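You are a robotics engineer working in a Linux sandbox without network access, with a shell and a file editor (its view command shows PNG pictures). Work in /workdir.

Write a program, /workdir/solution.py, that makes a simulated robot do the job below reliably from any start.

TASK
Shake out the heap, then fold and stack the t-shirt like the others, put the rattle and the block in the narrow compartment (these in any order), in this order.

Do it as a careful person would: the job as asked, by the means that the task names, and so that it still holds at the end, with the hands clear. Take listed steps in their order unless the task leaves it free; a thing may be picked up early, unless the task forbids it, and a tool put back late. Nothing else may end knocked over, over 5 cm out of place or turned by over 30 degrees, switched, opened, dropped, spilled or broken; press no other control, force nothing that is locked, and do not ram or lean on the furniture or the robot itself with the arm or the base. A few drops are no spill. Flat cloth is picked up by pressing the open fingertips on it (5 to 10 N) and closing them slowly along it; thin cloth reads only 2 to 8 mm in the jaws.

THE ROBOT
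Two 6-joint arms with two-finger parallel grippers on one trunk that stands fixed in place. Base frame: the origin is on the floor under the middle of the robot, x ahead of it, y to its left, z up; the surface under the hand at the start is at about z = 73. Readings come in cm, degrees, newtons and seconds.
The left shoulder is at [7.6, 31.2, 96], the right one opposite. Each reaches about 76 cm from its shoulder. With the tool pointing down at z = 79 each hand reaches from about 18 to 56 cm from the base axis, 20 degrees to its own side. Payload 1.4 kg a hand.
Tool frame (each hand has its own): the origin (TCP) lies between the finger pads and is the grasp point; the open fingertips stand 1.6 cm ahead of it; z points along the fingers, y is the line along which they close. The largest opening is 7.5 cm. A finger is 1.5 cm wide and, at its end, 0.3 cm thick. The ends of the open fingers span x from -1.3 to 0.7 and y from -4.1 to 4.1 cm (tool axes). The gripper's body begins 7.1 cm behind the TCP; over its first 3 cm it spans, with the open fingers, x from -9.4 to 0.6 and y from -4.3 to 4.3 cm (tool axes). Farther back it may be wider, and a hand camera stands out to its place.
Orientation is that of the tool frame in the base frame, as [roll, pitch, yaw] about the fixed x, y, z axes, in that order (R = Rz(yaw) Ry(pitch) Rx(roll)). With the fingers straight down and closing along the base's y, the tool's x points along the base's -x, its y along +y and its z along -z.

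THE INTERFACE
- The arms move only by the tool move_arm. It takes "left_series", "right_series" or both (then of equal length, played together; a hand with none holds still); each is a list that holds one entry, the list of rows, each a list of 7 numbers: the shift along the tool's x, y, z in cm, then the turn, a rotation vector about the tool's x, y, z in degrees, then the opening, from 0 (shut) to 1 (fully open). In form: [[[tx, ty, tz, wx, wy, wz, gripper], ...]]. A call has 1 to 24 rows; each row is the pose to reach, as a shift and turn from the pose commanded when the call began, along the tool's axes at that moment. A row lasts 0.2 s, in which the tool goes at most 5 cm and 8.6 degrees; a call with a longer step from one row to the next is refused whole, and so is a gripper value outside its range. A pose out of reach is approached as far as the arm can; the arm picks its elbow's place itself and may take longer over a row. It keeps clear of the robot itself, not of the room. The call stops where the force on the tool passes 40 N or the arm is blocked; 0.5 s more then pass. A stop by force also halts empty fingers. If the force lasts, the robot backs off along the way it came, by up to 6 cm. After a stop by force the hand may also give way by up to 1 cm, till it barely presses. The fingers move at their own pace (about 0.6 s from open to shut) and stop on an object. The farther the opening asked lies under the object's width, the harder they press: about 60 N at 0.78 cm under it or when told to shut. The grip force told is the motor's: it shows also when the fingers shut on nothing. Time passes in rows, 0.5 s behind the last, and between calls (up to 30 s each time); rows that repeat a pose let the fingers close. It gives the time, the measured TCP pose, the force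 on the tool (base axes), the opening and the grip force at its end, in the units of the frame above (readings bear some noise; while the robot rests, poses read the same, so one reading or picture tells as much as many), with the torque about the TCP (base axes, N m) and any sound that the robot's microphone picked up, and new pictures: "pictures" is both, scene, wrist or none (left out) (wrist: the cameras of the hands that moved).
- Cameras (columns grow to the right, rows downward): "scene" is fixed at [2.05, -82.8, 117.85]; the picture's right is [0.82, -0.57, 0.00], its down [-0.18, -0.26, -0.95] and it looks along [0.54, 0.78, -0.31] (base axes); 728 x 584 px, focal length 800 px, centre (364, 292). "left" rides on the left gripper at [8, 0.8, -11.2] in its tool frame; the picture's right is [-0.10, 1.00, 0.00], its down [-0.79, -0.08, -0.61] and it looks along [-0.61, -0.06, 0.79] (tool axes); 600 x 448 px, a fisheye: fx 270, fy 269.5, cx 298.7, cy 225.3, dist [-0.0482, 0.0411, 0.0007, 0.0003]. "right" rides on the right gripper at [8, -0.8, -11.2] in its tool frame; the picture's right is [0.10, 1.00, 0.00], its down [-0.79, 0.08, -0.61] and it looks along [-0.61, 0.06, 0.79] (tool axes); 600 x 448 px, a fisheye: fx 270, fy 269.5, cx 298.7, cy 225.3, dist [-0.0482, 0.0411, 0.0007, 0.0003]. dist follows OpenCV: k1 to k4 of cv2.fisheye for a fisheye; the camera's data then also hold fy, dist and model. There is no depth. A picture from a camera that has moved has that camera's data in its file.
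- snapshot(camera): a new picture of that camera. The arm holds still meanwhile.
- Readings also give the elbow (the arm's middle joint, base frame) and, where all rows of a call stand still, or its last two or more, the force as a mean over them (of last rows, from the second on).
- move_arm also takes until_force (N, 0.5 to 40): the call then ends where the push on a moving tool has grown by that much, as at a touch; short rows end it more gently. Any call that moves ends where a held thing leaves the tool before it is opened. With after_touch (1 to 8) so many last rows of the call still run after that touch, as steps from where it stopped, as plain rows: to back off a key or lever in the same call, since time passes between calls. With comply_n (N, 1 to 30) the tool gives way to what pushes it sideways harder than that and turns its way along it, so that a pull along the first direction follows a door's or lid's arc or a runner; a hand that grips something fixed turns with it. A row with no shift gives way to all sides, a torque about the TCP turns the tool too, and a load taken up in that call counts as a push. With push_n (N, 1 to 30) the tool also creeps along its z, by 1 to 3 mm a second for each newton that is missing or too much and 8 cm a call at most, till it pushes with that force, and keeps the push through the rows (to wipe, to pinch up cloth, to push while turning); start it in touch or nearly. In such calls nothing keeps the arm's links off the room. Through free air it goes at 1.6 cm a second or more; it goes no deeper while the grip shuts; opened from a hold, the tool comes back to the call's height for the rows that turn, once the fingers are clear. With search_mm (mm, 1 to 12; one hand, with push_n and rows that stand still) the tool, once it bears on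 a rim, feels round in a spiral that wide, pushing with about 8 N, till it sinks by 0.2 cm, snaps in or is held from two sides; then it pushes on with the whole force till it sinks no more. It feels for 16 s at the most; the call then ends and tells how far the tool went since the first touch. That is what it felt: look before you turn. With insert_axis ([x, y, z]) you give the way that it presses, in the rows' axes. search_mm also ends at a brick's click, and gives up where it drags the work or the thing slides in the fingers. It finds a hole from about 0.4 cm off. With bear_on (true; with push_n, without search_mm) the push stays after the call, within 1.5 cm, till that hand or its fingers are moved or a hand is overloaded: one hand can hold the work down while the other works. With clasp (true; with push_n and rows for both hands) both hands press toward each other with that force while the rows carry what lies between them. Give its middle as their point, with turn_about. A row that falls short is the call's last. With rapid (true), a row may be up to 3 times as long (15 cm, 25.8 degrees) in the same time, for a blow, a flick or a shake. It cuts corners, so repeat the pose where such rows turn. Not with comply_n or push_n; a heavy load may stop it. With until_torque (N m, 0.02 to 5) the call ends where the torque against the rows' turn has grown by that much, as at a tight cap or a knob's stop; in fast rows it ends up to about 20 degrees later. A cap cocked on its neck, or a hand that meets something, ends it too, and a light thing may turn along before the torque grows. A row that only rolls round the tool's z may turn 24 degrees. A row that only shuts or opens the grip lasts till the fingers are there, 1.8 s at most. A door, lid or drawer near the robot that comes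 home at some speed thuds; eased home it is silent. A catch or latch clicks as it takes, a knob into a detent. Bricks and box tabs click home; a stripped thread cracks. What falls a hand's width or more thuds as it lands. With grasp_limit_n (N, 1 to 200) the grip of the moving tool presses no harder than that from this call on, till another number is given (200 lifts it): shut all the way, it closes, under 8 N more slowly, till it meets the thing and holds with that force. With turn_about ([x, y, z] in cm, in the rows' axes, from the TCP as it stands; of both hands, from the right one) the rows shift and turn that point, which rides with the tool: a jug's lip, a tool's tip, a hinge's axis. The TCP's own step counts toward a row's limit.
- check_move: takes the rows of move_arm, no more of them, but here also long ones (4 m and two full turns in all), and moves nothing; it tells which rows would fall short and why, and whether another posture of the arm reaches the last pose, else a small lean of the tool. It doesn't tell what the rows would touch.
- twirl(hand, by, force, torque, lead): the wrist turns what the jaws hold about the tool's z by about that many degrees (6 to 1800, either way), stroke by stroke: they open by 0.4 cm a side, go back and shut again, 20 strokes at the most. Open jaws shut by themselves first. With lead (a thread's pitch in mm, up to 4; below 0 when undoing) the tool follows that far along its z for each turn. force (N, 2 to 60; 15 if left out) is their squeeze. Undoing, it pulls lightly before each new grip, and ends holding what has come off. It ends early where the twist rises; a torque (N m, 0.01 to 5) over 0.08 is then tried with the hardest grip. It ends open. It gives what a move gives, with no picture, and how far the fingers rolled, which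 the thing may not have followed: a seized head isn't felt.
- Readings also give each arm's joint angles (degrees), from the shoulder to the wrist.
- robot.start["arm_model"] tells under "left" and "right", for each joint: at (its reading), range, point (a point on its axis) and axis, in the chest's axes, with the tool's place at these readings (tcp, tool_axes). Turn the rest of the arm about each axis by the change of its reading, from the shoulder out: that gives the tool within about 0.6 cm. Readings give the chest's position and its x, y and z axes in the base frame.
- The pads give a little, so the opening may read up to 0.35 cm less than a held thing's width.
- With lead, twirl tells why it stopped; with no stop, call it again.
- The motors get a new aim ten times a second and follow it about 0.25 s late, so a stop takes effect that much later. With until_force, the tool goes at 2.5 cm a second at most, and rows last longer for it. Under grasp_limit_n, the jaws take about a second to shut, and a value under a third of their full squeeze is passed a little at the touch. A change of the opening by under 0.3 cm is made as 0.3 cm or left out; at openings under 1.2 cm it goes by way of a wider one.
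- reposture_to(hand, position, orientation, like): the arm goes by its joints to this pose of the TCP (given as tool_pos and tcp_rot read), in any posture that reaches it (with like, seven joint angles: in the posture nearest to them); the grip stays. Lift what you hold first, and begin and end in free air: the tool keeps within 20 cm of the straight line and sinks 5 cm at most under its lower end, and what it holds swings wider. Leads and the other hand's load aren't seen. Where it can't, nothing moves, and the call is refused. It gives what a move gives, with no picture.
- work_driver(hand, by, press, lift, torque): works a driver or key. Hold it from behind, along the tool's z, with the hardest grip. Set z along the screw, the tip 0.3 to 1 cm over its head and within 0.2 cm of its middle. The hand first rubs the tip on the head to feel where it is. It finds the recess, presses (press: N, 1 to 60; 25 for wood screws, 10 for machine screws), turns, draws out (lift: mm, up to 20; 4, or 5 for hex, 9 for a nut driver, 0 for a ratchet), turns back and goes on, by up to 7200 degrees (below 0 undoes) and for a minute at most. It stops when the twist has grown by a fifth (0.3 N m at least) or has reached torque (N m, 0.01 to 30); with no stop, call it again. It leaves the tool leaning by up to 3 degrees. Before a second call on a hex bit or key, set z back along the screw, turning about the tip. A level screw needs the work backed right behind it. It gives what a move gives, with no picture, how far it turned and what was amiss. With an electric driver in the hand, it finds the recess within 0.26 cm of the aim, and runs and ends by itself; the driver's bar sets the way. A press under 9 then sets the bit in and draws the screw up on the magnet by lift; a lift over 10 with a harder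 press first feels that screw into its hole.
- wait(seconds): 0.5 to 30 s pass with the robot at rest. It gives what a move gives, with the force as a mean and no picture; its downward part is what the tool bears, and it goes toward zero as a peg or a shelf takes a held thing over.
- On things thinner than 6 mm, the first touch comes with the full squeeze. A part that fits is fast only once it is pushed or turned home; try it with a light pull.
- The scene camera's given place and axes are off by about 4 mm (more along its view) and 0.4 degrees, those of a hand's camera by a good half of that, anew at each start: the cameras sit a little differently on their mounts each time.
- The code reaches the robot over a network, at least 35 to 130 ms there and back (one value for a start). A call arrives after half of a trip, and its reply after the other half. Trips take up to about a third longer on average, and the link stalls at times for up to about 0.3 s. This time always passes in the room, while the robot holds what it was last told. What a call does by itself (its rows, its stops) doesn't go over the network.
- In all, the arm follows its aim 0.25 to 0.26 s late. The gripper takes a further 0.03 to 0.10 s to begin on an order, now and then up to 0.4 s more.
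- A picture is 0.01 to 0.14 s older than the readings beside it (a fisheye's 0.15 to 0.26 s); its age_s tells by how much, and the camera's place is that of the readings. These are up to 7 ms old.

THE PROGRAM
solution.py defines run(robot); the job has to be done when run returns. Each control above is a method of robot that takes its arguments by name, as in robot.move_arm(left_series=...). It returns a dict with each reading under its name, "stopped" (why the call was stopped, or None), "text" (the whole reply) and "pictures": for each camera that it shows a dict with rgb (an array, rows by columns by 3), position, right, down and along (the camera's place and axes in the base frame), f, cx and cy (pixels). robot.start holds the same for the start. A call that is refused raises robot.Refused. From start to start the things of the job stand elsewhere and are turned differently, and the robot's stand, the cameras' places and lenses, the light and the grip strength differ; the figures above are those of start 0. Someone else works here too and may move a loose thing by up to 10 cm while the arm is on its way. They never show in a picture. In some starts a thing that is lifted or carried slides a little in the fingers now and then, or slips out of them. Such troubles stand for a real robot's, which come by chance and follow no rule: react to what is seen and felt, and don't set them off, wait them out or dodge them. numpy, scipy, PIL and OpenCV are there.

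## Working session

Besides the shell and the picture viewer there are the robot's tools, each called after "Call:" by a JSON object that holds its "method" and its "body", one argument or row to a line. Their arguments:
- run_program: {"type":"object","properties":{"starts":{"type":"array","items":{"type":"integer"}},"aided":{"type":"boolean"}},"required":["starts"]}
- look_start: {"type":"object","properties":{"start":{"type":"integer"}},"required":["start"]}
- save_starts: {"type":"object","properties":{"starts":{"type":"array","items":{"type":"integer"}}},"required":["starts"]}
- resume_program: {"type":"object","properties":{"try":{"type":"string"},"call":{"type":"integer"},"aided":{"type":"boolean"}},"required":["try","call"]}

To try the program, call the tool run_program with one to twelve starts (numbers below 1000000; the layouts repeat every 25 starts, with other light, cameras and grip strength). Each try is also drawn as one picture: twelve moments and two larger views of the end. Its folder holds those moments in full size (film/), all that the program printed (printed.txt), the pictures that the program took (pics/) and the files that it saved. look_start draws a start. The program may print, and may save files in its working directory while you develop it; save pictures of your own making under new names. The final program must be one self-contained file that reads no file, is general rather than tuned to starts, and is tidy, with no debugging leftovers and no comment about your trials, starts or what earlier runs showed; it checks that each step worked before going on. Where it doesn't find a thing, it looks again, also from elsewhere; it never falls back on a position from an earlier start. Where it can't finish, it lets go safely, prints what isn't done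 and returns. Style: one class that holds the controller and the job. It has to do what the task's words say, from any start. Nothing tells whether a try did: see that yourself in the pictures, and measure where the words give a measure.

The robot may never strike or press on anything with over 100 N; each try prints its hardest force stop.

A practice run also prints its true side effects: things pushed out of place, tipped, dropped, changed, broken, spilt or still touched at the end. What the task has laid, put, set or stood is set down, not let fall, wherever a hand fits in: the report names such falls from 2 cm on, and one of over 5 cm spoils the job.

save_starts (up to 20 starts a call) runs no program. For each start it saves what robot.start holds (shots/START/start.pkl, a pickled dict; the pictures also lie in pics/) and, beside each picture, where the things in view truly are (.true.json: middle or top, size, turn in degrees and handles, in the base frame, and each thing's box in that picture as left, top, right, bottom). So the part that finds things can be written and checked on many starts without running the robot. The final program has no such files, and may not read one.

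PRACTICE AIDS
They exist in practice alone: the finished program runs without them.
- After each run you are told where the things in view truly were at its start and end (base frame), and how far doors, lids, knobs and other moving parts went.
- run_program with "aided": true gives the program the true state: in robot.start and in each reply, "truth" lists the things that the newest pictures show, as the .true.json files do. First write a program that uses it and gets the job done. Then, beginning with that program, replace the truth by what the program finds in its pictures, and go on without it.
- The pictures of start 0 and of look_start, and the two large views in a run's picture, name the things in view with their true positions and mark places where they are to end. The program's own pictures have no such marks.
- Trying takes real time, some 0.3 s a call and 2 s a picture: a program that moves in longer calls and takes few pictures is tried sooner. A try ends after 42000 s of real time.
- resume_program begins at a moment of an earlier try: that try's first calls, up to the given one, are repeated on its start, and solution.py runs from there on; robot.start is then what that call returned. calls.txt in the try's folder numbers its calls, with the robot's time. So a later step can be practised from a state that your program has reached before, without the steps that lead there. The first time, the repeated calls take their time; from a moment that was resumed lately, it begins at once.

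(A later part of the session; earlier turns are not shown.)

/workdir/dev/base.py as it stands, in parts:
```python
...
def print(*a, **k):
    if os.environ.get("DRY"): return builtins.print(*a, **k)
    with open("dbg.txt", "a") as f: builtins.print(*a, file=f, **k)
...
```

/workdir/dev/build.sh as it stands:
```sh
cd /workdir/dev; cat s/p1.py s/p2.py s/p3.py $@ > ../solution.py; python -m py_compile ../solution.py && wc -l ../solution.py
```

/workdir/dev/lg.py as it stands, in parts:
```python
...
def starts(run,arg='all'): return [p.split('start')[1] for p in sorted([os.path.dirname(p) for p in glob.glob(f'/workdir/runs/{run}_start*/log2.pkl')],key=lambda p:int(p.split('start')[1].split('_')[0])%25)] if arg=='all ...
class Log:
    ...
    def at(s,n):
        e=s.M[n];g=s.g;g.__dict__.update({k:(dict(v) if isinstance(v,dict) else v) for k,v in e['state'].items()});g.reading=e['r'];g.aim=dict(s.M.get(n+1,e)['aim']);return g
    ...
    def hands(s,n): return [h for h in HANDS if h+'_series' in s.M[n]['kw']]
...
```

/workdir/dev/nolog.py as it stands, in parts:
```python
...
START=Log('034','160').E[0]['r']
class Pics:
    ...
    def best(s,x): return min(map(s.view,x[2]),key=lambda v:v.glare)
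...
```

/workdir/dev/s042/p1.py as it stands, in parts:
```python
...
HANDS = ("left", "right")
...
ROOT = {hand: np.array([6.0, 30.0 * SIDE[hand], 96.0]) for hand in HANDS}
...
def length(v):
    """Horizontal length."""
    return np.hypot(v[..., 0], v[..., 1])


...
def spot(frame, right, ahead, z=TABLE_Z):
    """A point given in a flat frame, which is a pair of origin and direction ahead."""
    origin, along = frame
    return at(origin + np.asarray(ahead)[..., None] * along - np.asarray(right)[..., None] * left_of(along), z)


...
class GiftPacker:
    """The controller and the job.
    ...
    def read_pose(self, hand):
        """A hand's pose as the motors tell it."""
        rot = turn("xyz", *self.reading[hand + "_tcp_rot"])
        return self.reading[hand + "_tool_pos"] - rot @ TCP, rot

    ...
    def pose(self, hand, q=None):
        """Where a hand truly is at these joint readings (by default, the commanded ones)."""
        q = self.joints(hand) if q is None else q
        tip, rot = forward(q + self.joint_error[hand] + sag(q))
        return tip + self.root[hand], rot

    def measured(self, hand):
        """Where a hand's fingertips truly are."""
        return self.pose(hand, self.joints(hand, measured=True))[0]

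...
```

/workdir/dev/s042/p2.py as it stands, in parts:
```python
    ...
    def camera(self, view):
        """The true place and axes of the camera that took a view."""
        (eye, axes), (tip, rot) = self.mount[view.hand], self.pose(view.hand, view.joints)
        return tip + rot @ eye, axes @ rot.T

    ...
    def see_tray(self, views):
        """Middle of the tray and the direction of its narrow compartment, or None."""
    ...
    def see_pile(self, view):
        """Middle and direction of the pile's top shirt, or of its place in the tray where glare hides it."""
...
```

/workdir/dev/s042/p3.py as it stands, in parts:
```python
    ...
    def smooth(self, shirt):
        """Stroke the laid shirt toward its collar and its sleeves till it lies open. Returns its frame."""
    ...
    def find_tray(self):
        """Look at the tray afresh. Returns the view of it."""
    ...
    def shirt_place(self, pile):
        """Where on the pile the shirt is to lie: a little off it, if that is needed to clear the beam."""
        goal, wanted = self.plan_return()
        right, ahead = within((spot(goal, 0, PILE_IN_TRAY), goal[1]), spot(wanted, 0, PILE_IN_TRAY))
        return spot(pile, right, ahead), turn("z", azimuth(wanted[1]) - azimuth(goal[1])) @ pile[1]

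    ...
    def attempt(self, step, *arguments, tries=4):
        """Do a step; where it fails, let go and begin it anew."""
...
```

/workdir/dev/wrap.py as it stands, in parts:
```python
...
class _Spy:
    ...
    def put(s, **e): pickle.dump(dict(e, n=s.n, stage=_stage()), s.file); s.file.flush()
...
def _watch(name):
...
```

```bash
cd /workdir/dev; cat s/p2.py; cat wrap.py; cat mkres.py; cat lg.py
```

```text
    # ---- Seeing ----

    def camera_mount(self, hand):
        """The place and axes of a hand's camera, in tool axes."""
        picture, (tip, rot) = self.reading["pictures"][hand], self.read_pose(hand)
        return (picture["position"] - tip) @ rot, np.array([picture[key] for key in ("right", "down", "along")]) @ rot

    def camera(self, view):
        """The true place and axes of the camera that took a view."""
        (eye, axes), (tip, rot) = self.mount[view.hand], self.pose(view.hand, view.joints)
        return tip + rot @ eye, axes @ rot.T

    def on_plane(self, view, pixels, z):
        """The points at height z that pixels of a view show."""
        eye, axes = self.camera(view)
        rays = to_rays(view.picture, pixels) @ axes
        return eye + rays * (z - eye[2]) / np.minimum(rays[..., 2:], -1e-3)

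    def from_above(self, view, z, *masks):
        """Masks of a picture on the plan view, for things at height z."""
        eye, axes = self.camera(view)
        pixels = to_pixels(view.picture, (GRID + np.float32(z * UP - eye)) @ np.float32(axes.T))
        return [cv2.remap(mask.astype(np.float32), pixels, None, cv2.INTER_LINEAR) > 0.5 for mask in masks]

    def unhidden(self, view, pixels):
        """The part of a picture in which neither the hand nor the robot's beam is in the way."""
        free = np.ones(pixels.shape[:2], np.uint8)
        eye, axes = self.mount[view.hand]
        free[length(pixels - [view.picture["cx"], view.picture["cy"]]) > 290] = 0
        free[296:, 100:500] = 0
        for side in (1, -1):
            finger = np.array([[x, side * (self.width(view.hand) / 2 + y), z]
                               for xs, ys, z in (((-1.2, 1.2), (-0.3, 0.7), 0.3), ((-9.3, 1.1), (-0.3, 3), -8.7))
                               for x in xs for y in ys])
            cv2.fillConvexPoly(free, cv2.convexHull(np.int32(to_pixels(view.picture, (finger - eye) @ axes.T))), 0)
        for z in (80, 83, 86):
            if z < self.camera(view)[0][2]:
                free[outside(self.on_plane(view, pixels, z), *BEAM_OUTLINE) < 1] = 0
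        return free > 0

    def interpret(self, hand, picture):
        """Sort a picture's pixels by their colour against that of the table, which is grey."""
        view = SimpleNamespace(hand=hand, picture=picture, joints=self.joints(hand, measured=True))
        pixels = np.dstack(np.indices(picture["rgb"].shape[:2])[::-1])
        ground = self.on_plane(view, pixels, TABLE_Z)
        view.seen = self.unhidden(view, pixels)
        zone = view.seen & (length(ground) < 72 if self.table is None else outside(ground, *self.table, TABLE_SIZE) < 0)
        zone = zone if zone.sum() > 500 else view.seen
        logs = np.log(cv2.GaussianBlur(picture["rgb"].astype(np.float32), (0, 0), 1.0) + 6)
        light, red, blue = logs[..., 1], logs[..., 0] - logs[..., 1], logs[..., 2] - logs[..., 1]
        green = -0.62 * red - 0.38 * blue
        clipped = logs > np.log(250)
        lit = zone & (light > np.percentile(light[zone], 95) - 0.9) & ~clipped.all(2)
        grey = lit & (np.abs(green - commonest(green[lit & (red - blue < 0.3)], -0.12, 0.075)) < 0.02)
        grey = grey & (red - blue < np.percentile((red - blue)[grey], 15) + 0.06) if grey.any() else zone
        view.glare = max(0, abs(np.exp(np.median(light[grey])) - 127) - 63) + 300 * clipped.all(2)[zone].mean()
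        light, red, blue, green = (channel - np.median(channel[grey]) for channel in (light, red, blue, green))
        bright = view.seen & (light > -1.6)
        view.table = view.seen & (np.abs(red) < 0.06) & (np.abs(blue) < 0.06) & (np.abs(light + 0.15) < 0.5)
        view.warm = red - blue > 0.035
        cool = (red < -0.02) & (blue < 0.1)
        likely = cool & (green > 0.07) | clipped[..., 1] & (red < -0.035)
        paled = green > np.interp(light - np.percentile(light[zone], 99), [-0.16, -0.04], [0.07, 0.015])
        view.cloth = grown(likely & ~clipped[..., 0], bright & (likely | cool & paled & ~clipped[..., 0]))
        view.blue = bright & (blue - red > 0.45) & (blue > 0.1)
        view.red = bright & (red > 0.3) & (red + blue > 0.05)
        view.reddish = bright & (red > 0.11)
        view.wood = bright & (red > 0.08) & (blue < -0.17) & ~view.red
        view.pink = bright & (red > 0.11) & (red + blue > 0.03) & (light > -0.6)
        return view

    def look(self, hands):
        """Fresh views from resting hands; the best of a few where they are badly exposed."""
        views = {hand: [] for hand in hands}
        for _ in range(3):
            self.send({hand: [self.aim[hand]] for hand in hands}, pictures="wrist")
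            for hand in hands:
                views[hand].append(self.interpret(hand, self.reading["pictures"][hand]))
                self.glare[hand] += 0.3 * (views[hand][-1].glare - self.glare[hand])
            best = [min(views[hand], key=lambda view: view.glare) for hand in hands]
            if all(view.glare < 20 for view in best):
                break
        return best

    def viewpoint(self, hand, points):
        """The cost and pose of a hand's steepest and closest free view of a polygon."""
        points = perimeter(points, 32)
        picture, (eye, axes) = self.robot.start["pictures"][hand], self.mount[hand]
        middle = (points.max(0) + points.min(0)) / 2
        heading = azimuth(middle - ROOT[hand])
        back, height, roll, spin = combinations(range(-16, 57, 8), range(20, 57, 4),
                                                range(-24, 25, 12), range(-120, 121, 15))
        eyes = middle - back[:, None] * toward(heading) + height[:, None] * UP
        slant = np.degrees(np.arctan2(back, height))
        rots = turn("z", heading) @ turn("xzy", roll, spin, -slant) @ DOWN @ turn("y", 16)
        tips = eyes - rots @ eye
        q, _, gap = self.room(hand, tips, rots)
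        blocked = (gap < 1) | (self.from_wall(tips) < 4) | (tips[:, 2] < 88) | (q[:, 2] < 42)
        x, y = (to_pixels(picture, (points - eyes[:, None]) @ rots @ axes.T) - [picture["cx"], picture["cy"]]).T
        spare = np.min([y + 220, 285 - np.hypot(x, y), np.clip(1.7 * np.abs(x) - 85, -47, 70) - y], (0, 1))
        cost = (np.maximum(20 - spare, 0) + 30 * np.abs(back) / height + 0.3 * height
                + 0.1 * np.abs(roll) + 0.04 * np.abs(spin) + 1e3 * blocked)
        return cost.min(), (tips[cost.argmin()], rots[cost.argmin()])

    def view_of(self, points, hands=HANDS):
        """Look at a polygon with the hand that sees it best."""
        options = {hand: self.viewpoint(hand, points) for hand in hands}
        hand = min(hands, key=lambda hand: options[hand][0] + 0.7 * self.glare[hand])
        self.opening[hand] = 0.0
        self.reach({hand: options[hand][1]})
        return self.look([hand])[0]

    def survey(self, sweep=0):
        """Views over all that lies before the robot; another sweep looks from other places."""
        views = []
        self.opening = dict.fromkeys(HANDS, 0.0)
        for stop in (((10, 20), (35, 25)), ((-15, 30), (-5, 25)), ((-40, 25), (-35, 5))):
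            self.travel({hand: (ROOT[hand] + 23 * toward(heading - 12 * sweep) + (12 - 4 * sweep) * UP,
                                tool(heading - 12 * sweep, lean, 25 * sweep))
                         for hand, (heading, lean) in zip(HANDS, stop)})
            views += self.look(HANDS)
        return views

    def patches(self, view, mask, z, ground=None):
        """Outlines, at height z, of the patches that are wholly in view and lie on the given ground."""
        found = []
        for outline in outlines(mask)[:8]:
            patch = filled(mask.shape, [cv2.convexHull(outline)])
            around = morph(patch, cv2.MORPH_DILATE, 7) & ~morph(patch, cv2.MORPH_DILATE, 3)
            inside = outline.min() > 1 and np.all(outline.max(0) < np.array(mask.shape[::-1]) - 2)
            whole = inside and len(outline) > 12 and view.seen[morph(patch, cv2.MORPH_DILATE, 2)].all()
            if whole and (ground is None or ground[around].mean() > 0.35):
                found.append(self.on_plane(view, outline, z))
        return [outline for outline in found if self.table is None
                or outside(outline.mean(0), *self.table, TABLE_SIZE) < 2]

    def see_rattle(self, view, ground):
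        """Middle and direction of the rattle, whose ends are two blue knobs."""
        knobs = map(centroid, self.patches(view, morph(view.blue, cv2.MORPH_CLOSE, 1), MIDDLE_Z["rattle"], ground))
        knobs = [middle for middle, area in knobs if 4 < area < 60]
        pairs = [(a, b) for i, a in enumerate(knobs) for b in knobs[:i] if 5.5 < length(a - b) < 11.5]
        return next((((a + b) / 2, unit(a - b)) for a, b in pairs), None)

    def see_block(self, view, ground):
        """Middle and direction of the block: what its outline covers at both its foot and its top."""
        eye, z = self.camera(view)[0], MIDDLE_Z["block"]
        blurred = self.patches(view, morph(grown(view.red, view.reddish), cv2.MORPH_CLOSE, 3), z, view.table)
        for outline in blurred + self.patches(view, morph(view.red, cv2.MORPH_CLOSE, 3), z, ground):
            foot, top = (cv2.convexHull(np.float32(outline + (eye - outline) * rise / (eye[2] - z))[:, :2].copy())
                         for rise in (-1.8, 1.8))
            area, square = cv2.intersectConvexConvex(foot, top)
            if 7 < area < 30:
                _, sides, angle = cv2.minAreaRect(square)
                if max(sides) < 1.7 * min(sides):
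                    rays = unit(outline - eye)
                    ray = rays.max(0) + rays.min(0)
                    return eye + ray * (z - eye[2]) / ray[2], toward(angle)
        return None

    def see_toys(self, view, ground):
        """The middles and directions of the toys that a view shows."""
        found = {"rattle": self.see_rattle(view, ground), "block": self.see_block(view, ground)}
        return {name: toy for name, toy in found.items() if toy is not None}

    def landmarks(self, view):
        """The middles of the things that a view shows whole."""
        found = {name: toy[0] for name, toy in self.see_toys(view, view.table).items()}
        for name, mask in (("heap", view.cloth), ("pile", view.pink)):
            for middle, area in map(centroid, self.patches(view, morph(mask, cv2.MORPH_OPEN, 1), MIDDLE_Z[name])[:2]):
                if 180 < area < 520:
                    found[name] = middle
        return {name: middle for name, middle in found.items() if length(middle) < 110}

    def calibrate(self, views):
        """Find the joints' offsets that make all views agree on where the things lie."""
        sights = []
        for view in views:
            eye, axes = self.camera(view)
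            sights.append({name: (middle, axes @ unit(middle - eye)) for name, middle in self.landmarks(view).items()})
        names = sorted({name for sight in sights for name in sight})
        guesses = [np.median([sight[name][0] for sight in sights if name in sight], 0) for name in names]
        usual = np.array([0.0, 45, 75, 60, 0, 0])
        spread = np.r_[[0.5, 0.7, 0.9, 2.7, 1.2, 2.0, 0.35, 0.3, 0.25] * 2, [20] * 2 * len(names)]

        def misfit(scaled):
            x = scaled * spread
            for hand, errors in zip(HANDS, (x[:9], x[9:18])):
                self.joint_error[hand] = errors[:6]
                usual_tip = forward(usual + errors[:6] + sag(usual))[0]
                self.root[hand] = ROOT[hand] + errors[6:] + forward(usual)[0] - usual_tip
            shifts = x[18:].reshape(-1, 2)
            places = {name: guess + np.r_[shift, 0] for name, guess, shift in zip(names, guesses, shifts)}
            misses = [scaled]
            for view, sight in zip(views, sights):
                eye, axes = self.camera(view)
                for name, (_, ray) in sight.items():
                    miss = np.degrees(axes @ unit(places[name] - eye) - ray) / (0.25 if name in TOYS else 0.5)
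                    misses.append(miss / (1 + miss @ miss / 9) ** 0.4)
            return np.concatenate(misses)

        misfit(least_squares(misfit, np.zeros(len(spread)), ftol=1e-4, max_nfev=40).x)
        return dict(zip(names, guesses))

    def see_table(self, views, around):
        """Middle of the table and the direction of the wall behind it."""
        top = seen = 0
        for view in views:
            masks = self.from_above(view, TABLE_Z, view.table & ~view.warm | view.cloth | view.blue, view.seen)
            top, seen = top + masks[0], seen + masks[1]
        evidence = (2 * top - seen) / np.maximum(seen, 1.5)
        rough = azimuth(fit_rectangle(evidence, TABLE_SIZE, around, range(-84, 85, 4))[1])
        return fit_rectangle(evidence, TABLE_SIZE, around, rough + np.arange(-3, 3.1, 0.5))

    def see_tray(self, views):
        """Middle of the tray and the direction of its narrow compartment, or None."""
        evidence = wood = pile = 0
        for view in views:
            body = morph(view.wood | view.pink | view.red, cv2.MORPH_OPEN, 1)
            foot, bare_foot = self.from_above(view, TABLE_Z, body, view.table)
            top, bare_top, wooden, soft = self.from_above(view, RIM_Z, body, view.table,
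                                                          view.wood, view.pink | view.cloth)
            evidence = evidence + 1.0 * (foot & top) - 1.0 * (bare_foot | bare_top)
            wood, pile = wood | wooden, pile | soft
        solid = morph((evidence > 0) & (outside(GRID, *self.table, TABLE_SIZE) < -0.5), cv2.MORPH_CLOSE, 3)
        body = filled(solid.shape, [cv2.convexHull(outline) for outline in outlines(solid)[:1]])
        wood, pile = GRID[body & (wood > 0)], GRID[body & (pile > 0)]
        if min(len(wood), len(pile)) < 40 * CELLS_PER_CM ** 2:
            return None
        evidence = np.where(body & (evidence >= 0), 1.0, -1.0 * (evidence < 0) * ~morph(body, cv2.MORPH_ERODE, 8))
        rough = azimuth(wood.mean(0) - pile.mean(0))
        rough = azimuth(fit_rectangle(evidence, TRAY_SIZE, GRID[body].mean(0), rough + np.arange(-60, 61, 5))[1])
        return fit_rectangle(evidence, TRAY_SIZE, GRID[body].mean(0), rough + np.arange(-4, 4.1, 0.5))

    def see_cloth(self, area, z, hands=HANDS):
        """The points of the plan view that the shirt covers, taking its edges to lie at height z."""
        for _ in range(3):
            view = self.view_of(area, hands)
            mask, seen = self.from_above(view, z, view.cloth, view.seen)
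            parts = outlines(morph(mask & (outside(GRID, *self.table, TABLE_SIZE) < 2), cv2.MORPH_OPEN, 1))
            parts = [part for part in parts if cv2.contourArea(part) > 0.15 * cv2.contourArea(parts[0])]
            mask = filled(mask.shape, parts)
            found = mask.sum() > 120 * CELLS_PER_CM ** 2
            if found and seen[morph(mask, cv2.MORPH_DILATE, 1)].all():
                break
            area = 1.25 * (area - area.mean(0)) + at((GRID[mask] if found else area).mean(0), z)
        if not found:
            raise RuntimeError("the shirt is not in view")
        return GRID[mask].astype(float)

    def see_pile(self, view):
        """Middle and direction of the pile's top shirt, or of its place in the tray where glare hides it."""
        expected = self.pile()
        pink, seen = self.from_above(view, PILE_Z, view.pink, view.seen)
        evidence = (2.0 * pink - seen) * (outside(GRID, *expected, PILE_SIZE) < 6)
        if np.count_nonzero(evidence > 0) < 265 * CELLS_PER_CM ** 2:
            return expected
        body = fit_rectangle(evidence, PILE_SIZE - 1, expected[0], azimuth(expected[1]) + np.arange(-8, 9, 1))
        return spot(body, 0, 0.4), body[1]

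    def note_toys(self, views):
        """Remember where the toys lie on the table, each from the steepest view of it."""
        sights = [(length(toy[0] - self.camera(view)[0]), name, toy)
                  for view in views for name, toy in self.see_toys(view, view.table).items()]
        self.toys.update({name: toy for _, name, toy in sorted(sights, key=lambda sight: -sight[0])})

    def take_stock(self):
        """Calibrate the arms and find the table, the heap, the tray and the toys."""
        views = []
        for sweep in (0, 1, -1):
            views += self.survey(sweep)
            things = self.calibrate(views)
            if "heap" in things:
                self.table = self.see_table(views, things["heap"])
                self.tray = self.see_tray(views)
                self.note_toys(views)
            if self.tray is not None and len(self.toys) == len(TOYS):
                break
        if self.tray is None:
            raise RuntimeError("the heap or the tray was not found")
        close = self.view_of(at(corners(*self.tray, TRAY_SIZE + 6), RIM_Z), ["right"])
        views += [close] + [self.view_of(ring(things["heap"], 16), [hand]) for hand in HANDS[::-1]]
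        self.heap = self.calibrate(views).get("heap", things["heap"])
        self.table = self.see_table(views, self.heap)
        self.home = self.tray = self.see_tray([close]) or self.see_tray(views) or self.tray
        self.note_toys(views)



import os, pickle, sys, time, traceback
def _stage():
    f = sys._getframe(); n = []
    while f:
        if hasattr(GiftPacker, f.f_code.co_name) and not f.f_code.co_name.startswith("_"): n.append(f.f_code.co_name)
        f = f.f_back
    return [x for x in n[::-1] if x not in ("run", "send", "drive", "trace", "attempt", "work", "stack_shirt", "spread", "fill_compartment")]
class _Spy:
    def __init__(s, robot): s.robot = robot; s.start = robot.start; s.Refused = robot.Refused; s.file = open("log2.pkl", "wb"); s.n = 0; s.t0 = time.time()
    def put(s, **e): pickle.dump(dict(e, n=s.n, stage=_stage()), s.file); s.file.flush()
    def move_arm(s, **kw):
        st = _stage(); own = "pictures" in kw
        if not own and st:
            if st[-1] in ("shake_out", "shake", "stack", "turn_over"): kw["pictures"] = "both"
            elif st[-1] == "lower" or st[-2:] in (["pinch", "jaws"], ["take_toy", "jaws"], ["carry_toy", "jaws"], ["slide_tray", "jaws"]): kw["pictures"] = "wrist"
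        r = s.robot.move_arm(**kw); s.n += 1; q = {k: v for k, v in r.items() if k != "text"}; g = s.g
        q["pictures"] = {c: dict(p, rgb=cv2.imencode(".png" if own else ".jpg", p["rgb"])[1]) for c, p in (r.get("pictures") or {}).items()}
        s.put(kind="move", kw=kw, r=q, aim=dict(g.aim), wall=time.time() - s.t0, cpu=time.process_time(),
              state=dict(table=g.table, tray=g.tray, toys=dict(g.toys), joint_error=dict(g.joint_error), root=dict(g.root), stacked=g.stacked))
        return r
def _watch(name):
    f = getattr(GiftPacker, name); static = isinstance(GiftPacker.__dict__[name], staticmethod)
    def small(x):
        if isinstance(x, np.ndarray) and x.size > 200 or isinstance(x, SimpleNamespace): return None
        return [small(y) for y in x] if isinstance(x, (tuple, list)) else x
    def _w(self, *a, **k):
        out = f(*a, **k) if static else f(self, *a, **k)
        self.robot.put(kind=name, args=small(a), out=small(out)); return out
    _w.__name__ = name; setattr(GiftPacker, name, _w)
def run(robot):
    for n in "plan_shirt face_collar align axis pinch turn_over see_pile see_tray heap_grips take_toy stack slide_tray carry_toy".split():
        if hasattr(GiftPacker, n): _watch(n)
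    spy = _Spy(robot); spy.put(kind="start", r=robot.start); g = spy.g = GiftPacker(spy)
    _variant(g, robot)
    try:
        g.work()
    except Exception:
        tb = traceback.format_exc(); spy.put(kind="error", text=tb); print("EXC", tb[-400:])
"""mkres.py RUN START CALL body.py: var.py that takes the controller's state from a log and runs body"""
from lg import *
import base64
L=Log(sys.argv[1],sys.argv[2]);n=int(sys.argv[3]);st=dict(L.E[0]['r']);st['pictures']={c:dict(p,rgb=None) for c,p in st['pictures'].items()}
op={}
for k in range(1,n+1):
    for h in L.hands(k): op[h]=L.M[k]['kw'][h+'_series'][0][-1][6]
S=dict(start=st,state=L.M[n]['state'],aim=L.M[n+1]['aim'],opening=op,plan=L.rec('plan_shirt')[0]['out'])
open('var.py','w').write('''
import base64
_S=pickle.loads(base64.b64decode(%r))
%s
def run(robot):
    for n in "align pinch".split(): _watch(n)
    spy=_Spy(robot);spy.start=_S['start'];spy.put(kind="start",r=spy.start);spy.put(kind="plan_shirt",out=_S['plan']);g=spy.g=GiftPacker(spy)
    g.__dict__.update(_S['state']);g.reading=robot.start;g.aim=dict(_S['aim']);g.opening=dict(_S['opening']);g.home=g.tray
    try: body(g,_S['plan'])
    except Exception: print(traceback.format_exc()[-500:])
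'''%(base64.b64encode(pickle.dumps(S)),open(sys.argv[4]).read()))
import sys,pickle,glob,os
exec(compile(''.join(open(f'/workdir/dev/s/p{i}.py').read() for i in (1,2,3)),'sol','exec'))
np.set_printoptions(precision=1,suppress=True,linewidth=220,legacy='1.25')
def starts(run,arg='all'): return [p.split('start')[1] for p in sorted([os.path.dirname(p) for p in glob.glob(f'/workdir/runs/{run}_start*/log2.pkl')],key=lambda p:int(p.split('start')[1].split('_')[0])%25)] if arg=='all' else arg.split(',')
class Log:
    def __init__(s,run,start):
        s.E=[];f=open(f'/workdir/runs/{run}_start{start}/log2.pkl','rb');s.name=start
        try:
            while 1: s.E.append(pickle.load(f))
        except Exception: pass
        for e in s.E:
            if e['kind']=='align' and 'fold' in e['stage']: e.update(kind='axis',out=(e['out'],38.8))
        s.M={e['n']:e for e in s.E if e['kind']=='move'};s.g=GiftPacker(SimpleNamespace(start=s.E[0]['r'],Refused=KeyError))
    def at(s,n):
        e=s.M[n];g=s.g;g.__dict__.update({k:(dict(v) if isinstance(v,dict) else v) for k,v in e['state'].items()});g.reading=e['r'];g.aim=dict(s.M.get(n+1,e)['aim']);return g
    def pic(s,n,c): p=s.M[n]['r']['pictures'][c];return dict(p,rgb=cv2.imdecode(p['rgb'],1))
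    def hands(s,n): return [h for h in HANDS if h+'_series' in s.M[n]['kw']]
    def view(s,n,h=None): h=h or s.hands(n)[0];return s.at(n).interpret(h,s.pic(n,h))
    def find(s,*words): return [n for n,e in s.M.items() if all(any(x in e['stage'] for x in w.split('|')) for w in words)]
    def truth(s,n,name):
        for k in list(range(n,0,-1))+list(range(n,len(s.M))):
            T=[t for t in s.M[k]['r'].get('truth') or [] if name in t['name']]
            if T: return max(T,key=lambda t:t.get('centre',[0,0,0])[2])
    def rec(s,kind): return [e for e in s.E if e['kind']==kind]
    def top(s,n,frame,z,half,W,h=None):
        h=h or s.hands(n)[0];g=s.at(n);p=s.pic(n,h);eye,ax=g.camera(SimpleNamespace(hand=h,joints=g.joints(h,True)));u=(np.arange(W)-W/2)*2*half/W
        im=cv2.remap(p['rgb'],to_pixels(p,(spot(frame,u[None],-u[:,None],z)-eye)@ax.T),None,cv2.INTER_CUBIC).astype(float)
        im=np.clip(im*150/max(30,np.median(im)),0,255).astype(np.uint8);cv2.putText(im,f'{s.name}:{n}{h[0]}',(2,14),0,.5,(255,0,0),1)
        return im,lambda X:tuple(int(W/2+k*v*W/2/half) for k,v in zip((1,-1),within(frame,X)))
def sheet(rows):
    n=max(map(len,rows));z=0*next(r[0] for r in rows if r);cv2.imwrite('/tmp/v.png',np.vstack([np.hstack(r+[z]*(n-len(r))) for r in rows])[...,::-1])
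def grid(ims,c): sheet([ims[i:i+c] for i in range(0,len(ims),c)])
```

```bash
cd /workdir/runs; head -12 042_start619/calls.txt; awk '{print $4,$5,$6}' 042_start619/calls.txt | sort | uniq -c; ls 042_start619/pics | grep png | tr '\n' ' '; echo; cat 042_start619/pics/175_right.json | tr -d '\n ' ; echo; ls | sed 's/_start.*//' | sort | uniq -c | tr '\n' ' '; ls -d */log2.pkl | sed 's/_start.*//' | sort | uniq -c | tr '\n' ' '; nproc
```

```text
1 2.0 s move_arm
2 2.9 s move_arm
3 5.2 s move_arm
4 6.0 s move_arm
5 7.9 s move_arm
6 8.8 s move_arm
7 13.7 s move_arm
8 14.6 s move_arm
9 19.1 s move_arm
10 19.9 s move_arm
11 25.0 s move_arm
12 25.8 s move_arm
    260 move_arm  
000_left.png 000_right.png 000_scene.png 002_left.png 002_right.png 005_left.png 005_right.png 007_left.png 007_right.png 010_right.png 013_right.png 016_left.png 019_left.png 040_right.png 061_right.png 072_right.png 088_right.png 103_right.png 105_right.png 116_right.png 126_right.png 136_right.png 147_right.png 159_right.png 171_right.png 175_right.png 193_right.png 212_right.png 231_right.png 236_right.png 245_right.png 248_right.png 267_right.png 270_right.png 288_right.png 290_right.png 303_right.png 
{"position":[50.08,-16.35,122.03],"right":[0.8122,-0.1155,0.5719],"down":[-0.3417,-0.8888,0.3058],"along":[0.473,-0.4437,-0.7613],"f":270.0,"cx":298.7,"cy":225.3,"fy":269.5,"dist":[-0.0482,0.0411,0.0007,0.0003],"model":"fisheye","age_s":0.174}
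      1 003       1 004       1 005       2 006       8 007       8 008      12 009       8 010      12 011      12 012      12 013      12 014      12 015      12 016      12 017      12 018      12 019      12 020      12 021      12 022      12 023      12 024      12 025      12 026      12 027      12 028      12 029      12 030      12 031      12 032      12 033      12 034      12 035      12 036       2 037      10 038      12 039       1 040      12 041      12 042      12 020      11 021      11 022      12 023      12 024      12 025      12 026      12 027      11 028      12 029      12 030      12 031      12 032      12 033      12 034      10 038      12 039       1 040 2
```

```bash
cd /workdir/dev; cat > pw.py <<'E'
from lg import *
for run in sys.argv[1:]:
  for s in starts(run):
    try: L=Log(run,s)
    except Exception: continue
    N=[n for n,e in L.M.items() if e['stage'][-3:]==['stack','pinch','jaws']]
    if not N: continue
    t=''
    for n in N:
        g=L.at(n);r=L.M[n]['r'];t+=' | '
        for h in L.hands(n):
            tip,rot=g.pose(h);t+=f"{h[0]} w{r[h+'_grip_width']:.2f} f{L.M[n-1]['r'][h+'_force'][2]:.0f} d{length(tip-ROOT[h]):.0f} lean{np.degrees(np.arccos(-rot[2,2])):.0f} z{g.measured(h)[2]:.1f} "
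    print(run,s,int(s.split('_')[0])%25,t,flush=True)
E
timeout 500 python pw.py 032 033 034 035 | cut -c1-200
```

```text
032 129 4  | l w0.53 f6 d59 lean42 z73.6 r w0.71 f8 d49 lean6 z73.5 
032 130 5  | l w0.79 f9 d46 lean34 z73.9 r w0.72 f11 d51 lean34 z74.0 
032 132 7  | l w0.76 f12 d41 lean34 z74.0 r w0.83 f9 d53 lean34 z74.2 
032 135 10  | l w0.59 f4 d59 lean42 z74.0 r w0.84 f7 d48 lean26 z73.5 
032 136 11  | l w0.74 f9 d40 lean34 z73.8 r w0.86 f8 d56 lean34 z73.9 
032 137 12  | l w0.80 f10 d44 lean34 z74.0 r w0.80 f10 d51 lean34 z73.8 
032 139 14  | l w0.71 f12 d42 lean34 z73.8 r w0.88 f10 d51 lean34 z74.0 
032 140 15  | l w0.68 f5 d57 lean42 z74.1 r w0.84 f8 d50 lean10 z73.5 
032 142 17  | l w0.88 f10 d46 lean34 z73.8 r w0.84 f8 d53 lean34 z74.0 
032 143 18  | l w0.69 f12 d45 lean34 z74.0 r w0.70 f8 d52 lean34 z73.7 
032 148 23  | l w0.77 f10 d45 lean34 z73.8 r w0.86 f6 d53 lean34 z74.1 
032 149 24  | l w0.78 f12 d39 lean34 z73.9 r w0.71 f7 d50 lean34 z73.6 
033 150 0  | l w0.67 f7 d42 lean34 z73.6 r w0.63 f9 d52 lean34 z73.9 
033 151 1  | l w0.65 f8 d49 lean34 z73.6 r w0.84 f10 d52 lean30 z74.1 
033 202 2  | l w0.83 f11 d42 lean34 z73.7 r w0.90 f10 d49 lean34 z73.8 
033 153 3  | l w0.68 f12 d39 lean34 z73.8 r w0.74 f9 d51 lean34 z73.9 
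033 131 6  | l w0.77 f5 d59 lean42 z73.8 r w0.74 f10 d49 lean22 z73.6 
033 158 8  | l w0.74 f4 d61 lean42 z74.2 r w0.88 f7 d52 lean2 z73.4 
033 159 9  | l w0.67 f6 d48 lean38 z74.1 r w0.75 f8 d50 lean30 z73.6 
033 138 13  | l w0.66 f6 d56 lean42 z74.1 r w0.84 f9 d47 lean30 z73.9 
033 141 16  | l w0.52 f5 d49 lean34 z73.6 r w0.78 f10 d47 lean30 z73.7 
033 169 19  | l w0.66 f6 d57 lean42 z74.1 r w0.74 f8 d49 lean2 z73.4 
033 145 20  | l w0.78 f6 d58 lean42 z74.1 r w0.78 f7 d51 lean2 z73.3 
033 146 21  | l w0.75 f10 d39 lean34 z73.9 r w0.78 f10 d47 lean34 z74.1 
034 160 10  | l w0.51 f5 d59 lean42 z73.8 r w0.78 f9 d51 lean26 z73.7 
034 161 11  | l w0.72 f11 d41 lean34 z73.6 r w0.82 f6 d52 lean34 z73.5 
034 162 12  | l w0.74 f9 d46 lean34 z73.8 r w0.86 f6 d53 lean34 z73.9 
034 163 13  | l w0.66 f6 d56 lean42 z74.1 r w0.76 f9 d48 lean18 z73.7 
034 164 14  | l w0.64 f12 d42 lean34 z73.7 r w0.80 f9 d50 lean34 z74.2 
034 165 15  | l w0.74 f6 d55 lean42 z74.1 r w0.80 f9 d48 lean22 z73.7 
034 166 16  | l w0.81 f8 d49 lean34 z73.7 r w0.76 f10 d48 lean34 z73.9 
034 167 17  | l w0.65 f9 d45 lean34 z73.8 r w0.79 f10 d52 lean34 z74.0 
034 168 18  | l w0.79 f8 d45 lean34 z74.1 r w0.79 f8 d51 lean34 z73.8 
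034 170 20  | l w0.73 f3 d56 lean38 z74.0 r w0.84 f6 d50 lean6 z73.3 
034 171 21  | l w0.70 f10 d38 lean34 z73.8 r w0.90 f10 d51 lean34 z74.1 
034 173 23  | l w0.87 f8 d46 lean34 z73.7 r w0.85 f6 d54 lean34 z73.8 
```

```bash
cd /workdir/runs; awk 'NR>1{printf "%s:%.1f ", $1,$2-p} {p=$2}' 042_start619/calls.txt | fold -w 200 | sed -n 5,9p; echo; awk 'NR>1{printf "%s:%.1f ", $1,$2-p} {p=$2}' 042_start615/calls.txt | fold -w 200 | sed -n 2,5p;  ls 042_start615/pics | grep png | tr '\n' ' '; cat ../dev/var0.py; cat ../dev/var.py | cut -c1-200 | tail -30
```

```text
5:1.5 116:1.0 117:3.1 118:0.9 119:5.8 120:2.3 121:1.2 122:4.4 123:1.1 124:1.7 125:1.1 126:6.4 127:1.0 128:0.9 129:5.6 130:1.0 131:0.9 132:1.1 133:1.2 134:5.6 135:0.8 136:1.1 137:1.2 138:3.9 139:0.9 14
0:6.1 141:1.4 142:0.8 143:4.7 144:2.3 145:1.6 146:1.1 147:2.2 148:1.2 149:1.1 150:2.2 151:1.3 152:0.8 153:1.1 154:1.7 155:1.1 156:1.6 157:1.2 158:4.0 159:0.8 160:4.8 161:2.2 162:2.3 163:1.4 164:2.3 16
5:1.2 166:1.6 167:2.2 168:1.2 169:0.9 170:1.0 171:1.7 172:1.5 173:1.6 174:1.1 175:4.3 176:0.8 177:6.5 178:2.2 179:5.7 180:1.0 181:2.3 182:2.2 183:6.1 184:1.2 185:3.3 186:0.9 187:1.6 188:2.0 189:1.1 19
0:7.1 191:5.4 192:0.8 193:0.9 194:1.3 195:0.8 196:1.6 197:1.4 198:0.8 199:1.3 200:0.8 201:1.8 202:0.8 203:0.9 204:1.5 205:2.2 206:0.9 207:6.1 208:1.9 209:0.8 210:1.3 211:0.8 212:1.8 213:1.3 214:1.4 21
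5:4.3 216:1.2 217:0.9 218:1.2 219:0.9 220:0.8 221:1.0 222:0.8 223:1.1 224:1.7 225:5.7 226:0.8 227:0.9 228:4.0 229:0.8 230:1.5 231:0.9 232:1.7 233:1.6 234:1.6 235:3.2 236:1.3 237:0.8 238:1.3 239:0.8 24

7 32:6.4 33:1.7 34:0.8 35:1.6 36:0.8 37:1.7 38:1.0 39:1.7 40:5.7 41:1.0 42:1.2 43:0.9 44:1.2 45:0.9 46:0.8 47:0.9 48:1.0 49:1.7 50:4.1 51:0.9 52:5.6 53:2.3 54:5.7 55:5.0 56:1.7 57:5.5 58:1.0 59:1.8 60
:1.0 61:5.6 62:0.8 63:4.8 64:2.3 65:1.1 66:3.8 67:2.5 68:3.9 69:2.3 70:2.7 71:1.9 72:1.3 73:4.3 74:0.9 75:4.6 76:2.2 77:1.2 78:4.0 79:2.3 80:1.3 81:4.4 82:0.8 83:5.7 84:0.8 85:4.8 86:2.7 87:5.7 88:2.7
 89:1.1 90:1.7 91:1.0 92:4.8 93:0.8 94:3.7 95:2.8 96:1.2 97:2.2 98:1.1 99:1.4 100:1.2 101:3.4 102:0.8 103:4.0 104:2.3 105:1.4 106:2.2 107:1.0 108:1.5 109:1.0 110:3.7 111:0.8 112:4.1 113:2.3 114:1.2 11
5:2.1 116:1.1 117:1.4 118:1.1 119:4.5 120:0.8 121:4.6 122:2.2 123:1.4 124:4.2 125:1.1 126:1.8 127:1.1 128:5.0 129:0.9 130:3.1 131:1.0 132:0.9 133:1.1 134:1.0 135:5.8 136:1.0 137:0.9 138:1.0 139:1.3 14
000_left.png 000_right.png 000_scene.png 002_left.png 002_right.png 005_left.png 005_right.png 007_left.png 007_right.png 010_right.png 013_right.png 016_left.png 017_left.png 020_right.png 044_right.png 065_right.png 081_right.png 096_right.png 106_right.png 109_right.png 120_right.png 130_right.png 140_right.png 151_right.png 161_right.png 174_right.png 178_right.png 191_right.png 200_right.png 203_right.png 206_right.png 224_right.png 226_right.png 244_right.png 247_right.png 259_right.png 
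def _variant(g, robot): pass

import base64
_S=pickle.loads(base64.b64decode(b'gASVrBwAAAAAAAB9lCiMBXN0YXJ0lH2UKIwHc3RvcHBlZJROjAR0ZXh0lFilAgAAY2xvY2s6IDAuMApsZWZ0X3Rvb2xfcG9zOiBbMjUuNTksIDQ3LjQ3LCAxMDEuNTVdCmxlZnRfdGNwX3JvdDogWzE3OC41LCAtMC4xL
def collar_down(self, shirt):
    cloth = self.see_shirt(shirt)
    along = self.face_hem(cloth, shirt)[1]
    frame = self.align(cloth, (shirt[0], along), range(3, 19))
    x, y = within(frame, cloth)
    top = y[np.abs(x) < 3].max()
    if top > 31:
        self.fold_edge(spot(frame, 0, top - 6), -frame[1], spot(frame, 0, 56 - top, 75.5), 0.5, 8)
GiftPacker.collar_down = collar_down
def body(g, plan):
    for i in range(3):
        g.collar_down(plan)
        try: g.spread(plan); print('open')
        except RuntimeError as e: print(e); g.let_go()

def run(robot):
    for n in "align pinch".split(): _watch(n)
    spy=_Spy(robot);spy.start=_S['start'];spy.put(kind="start",r=spy.start);spy.put(kind="plan_shirt",out=_S['plan']);g=spy.g=GiftPacker(spy)
    g.__dict__.update(_S['state']);g.reading=robot.start;g.aim=dict(_S['aim']);g.opening=dict(_S['opening']);g.home=g.tray
    try: body(g,_S['plan'])
    except Exception: print(traceback.format_exc()[-500:])
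```

```bash
cd /workdir/dev; cat > mkres2.py <<'E'
"""mkres2.py body.py RUN:START:CALL:PIC ...: var.py that takes the controller's state from an unlogged run's pictures"""
from nolog import *
import base64
ALL={}
for a in sys.argv[2:]:
    run,s,call,pic=a.split(':');P=Pics(run,s);g=P.g
    clock=float(open(f'/workdir/runs/{run}_start{s}/calls.txt').read().split('\n')[int(call)-1].split()[1])
    st=dict(START);st['pictures']={c:dict(p,rgb=None) for c,p in st['pictures'].items()}
    for x in P.G[P.first:]:
        if int(x[2][0][:3])<=int(pic):
            v=P.best(x);t=g.see_tray([v])
            if t is not None and length(g.camera(v)[0]-t[0])<25: g.tray=t
    ALL[clock]=dict(name=s,start=st,plan=P.plan,state=dict(table=g.table,tray=g.tray,home=g.home,joint_error=g.joint_error,root=g.root))
    print(s,clock,g.tray,g.joint_error,g.root)
open('var.py','w').write('''
import base64
_ALL=pickle.loads(base64.b64decode(%r))
%s
def run(robot):
    _S=_ALL[min(_ALL,key=lambda c:abs(c-robot.start['clock']))]
    for n in "align pinch turn_over".split(): _watch(n)
    spy=_Spy(robot);spy.start=_S['start'];spy.put(kind="start",r=spy.start);spy.put(kind="plan_shirt",out=_S['plan']);g=spy.g=GiftPacker(spy)
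    g.__dict__.update(_S['state']);g.reading=robot.start;g.aim={h:g.read_pose(h) for h in HANDS};g.opening=dict.fromkeys(HANDS,0.0)
    for h in HANDS: robot.reposture_to(hand=h,position=list(map(float,robot.start[h+'_tool_pos'])),orientation=list(map(float,robot.start[h+'_tcp_rot'])))
    try: body(g,_S['plan'],_S['name'])
    except Exception: print(traceback.format_exc()[-500:])
'''%(base64.b64encode(pickle.dumps(ALL)),open(sys.argv[1]).read()))
E
cat > b1.py <<'E'
def body(g, plan, name):
    if name == '619':
        bundle = spot(plan, 0, 9.5), -plan[1]
        pile = g.see_pile(g.find_tray())
        g.attempt(g.stack, bundle, g.shirt_place(pile), tries=1)
        g.find_tray()
    else:
        g.smooth(plan)
E
python mkres2.py b1.py 042:619:142:175 042:615:62:081 && bash build.sh wrap.py var.py
```

```text
619 299.6 (array([ 35.5, -38. ,   0. ]), array([ 1. , -0.2, -0. ])) {'left': array([ 0.1, -0.2,  0.3,  1.2,  0.6,  0.8]), 'right': array([ 0. , -0.1, -0.1, -0.4,  1.6, -1.3])} {'left': array([ 6.8, 29.7, 96. ]), 'right': array([  5.8, -30.5,  96.2])}
615 130.8 (array([  8.6, -66. ,   0. ]), array([ 0.9, -0.4, -0. ])) {'left': array([ 0.3,  0.1,  0.3, -0.9, -0.9, -3.4]), 'right': array([-0. ,  0.1, -0.2,  1.6, -1.7,  1.2])} {'left': array([ 6. , 29.9, 96.5]), 'right': array([  6.5, -29.4,  96.3])}
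1787 ../solution.py
```

Call:
{"method": "resume_program", "body": {
  "try": "042_start619",
  "call": 142
}}

```text
start 619: the program ran to its end; ended at 349 s after 26 calls; force stops 0; side effects: gift tray was pushed out of place; picture: runs/043_start619/film.png
truly, at the start (base frame, cm): green baby t-shirt middle [36.6, -39.6, 75.3], its own corners (two of the hem, then the upper outer ends) [[29.1, -34.4, 73.2], [29.5, -43.5, 74.5], [33.9, -49.6, 74.1], [41.6, -30.1, 73.1]], the middle of its top edge [41.4, -49.7, 74.5], 24% lying open; rattle middle [66.1, -15.3, 74.6], turned -34.0 degrees; narrow compartment top [21.3, -74.3, 73.6], turned -120.0 degrees; block middle [41.0, -12.0, 74.9], turned -97.0 degrees; folded baby t-shirt middle [5.8, -65.7, 76.6], turned -119.0 degrees
truly, at the end (base frame, cm): green baby t-shirt middle [57.3, -14.5, 74.4], its own corners (two of the hem, then the upper outer ends) [[60.8, -10.4, 73.6], [64.6, -11.4, 73.9], [60.6, -9.4, 74.7], [53.0, -14.8, 74.5]], the middle of its top edge [62.1, -6.3, 73.2], 26% lying open; narrow compartment top [48.5, -40.6, 73.6], turned -101.0 degrees; block middle [58.1, 10.3, 74.9], turned -111.0 degrees; wooden gift tray middle [35.8, -38.2, 74.3], turned -101.0 degrees; folded baby t-shirt middle [31.0, -37.6, 76.6], turned -99.0 degrees; folded baby t-shirt middle [31.2, -37.4, 74.6], turned -102.0 degrees; light switch rocker middle [88.8, -22.3, 114.3], turned to -7.0 degrees (shut -7.0, open 7.0)
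truly, parts that move: light switch rocker turns from -7 (shut) to 7 (open) degrees: -7 at the start, -7 to -7 on the way, -7 at the end
Trouble in stack: the cloth could not be pinched.
^^^^^^
  File "solution.py", line 1682, in attempt
    return step(*arguments)
  File "solution.py", line 1309, in stack
    held = self.pinch(self.end_grips(cloth, fold, (4.4, 4.7), 3.5, 2.5, 0), 0.9, 33, 0.5)
  File "solution.py", line 1756, in _w
    out = f(*a, **k) if static else f(self, *a, **k)
                                    ~^^^^^^^^^^^^^^^
  File "solution.py", line 1017, in pinch
    raise RuntimeError("the cloth could not be pinched")
RuntimeError: the cloth could not be pinched
```

Call:
{"method": "resume_program", "body": {
  "try": "042_start615",
  "call": 62
}}

```text
start 615: the program ran to its end; ended at 166 s after 16 calls; force stops 0; side effects: none; picture: runs/044_start615/film.png
truly, at the start (base frame, cm): green baby t-shirt middle [34.4, -34.4, 75.3], its own corners (two of the hem, then the upper outer ends) [[25.5, -32.8, 73.2], [29.6, -40.9, 74.5], [36.1, -44.7, 74.1], [35.2, -23.7, 73.1]], the middle of its top edge [43.0, -41.7, 74.5], 24% lying open; rattle middle [63.1, -6.2, 74.6], turned -94.0 degrees; narrow compartment top [21.4, -71.4, 73.6], turned -111.0 degrees; block middle [51.4, 4.5, 74.9], turned -53.0 degrees; wooden gift tray middle [9.4, -66.7, 74.3], turned -111.0 degrees; folded baby t-shirt middle [4.7, -65.3, 76.6], turned -110.0 degrees; folded baby t-shirt middle [5.5, -64.7, 74.6], turned -113.0 degrees
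truly, at the end (base frame, cm): green baby t-shirt middle [48.1, -17.6, 73.4], its own corners (two of the hem, then the upper outer ends) [[53.2, 6.4, 73.4], [71.3, -14.1, 73.9], [56.9, -39.4, 74.4], [27.3, -7.2, 73.5]], the middle of its top edge [35.2, -29.5, 73.2], 94% lying open; rattle middle [7.7, -89.6, 74.6], turned 140.0 degrees; narrow compartment top [21.4, -71.4, 73.6], turned -111.0 degrees; block middle [-16.2, -63.6, 74.9], turned 150.0 degrees; light switch rocker middle [85.2, -25.8, 114.3], turned to -7.0 degrees (shut -7.0, open 7.0)
truly, parts that move: light switch rocker turns from -7 (shut) to 7 (open) degrees: -7 at the start, -7 to -7 on the way, -7 at the end
```

```bash
cd /workdir/dev; cp final_042.py ../solution.py; ls -d ../runs/04[3-9]*
```

```text
../runs/043_start619
../runs/044_start615
```

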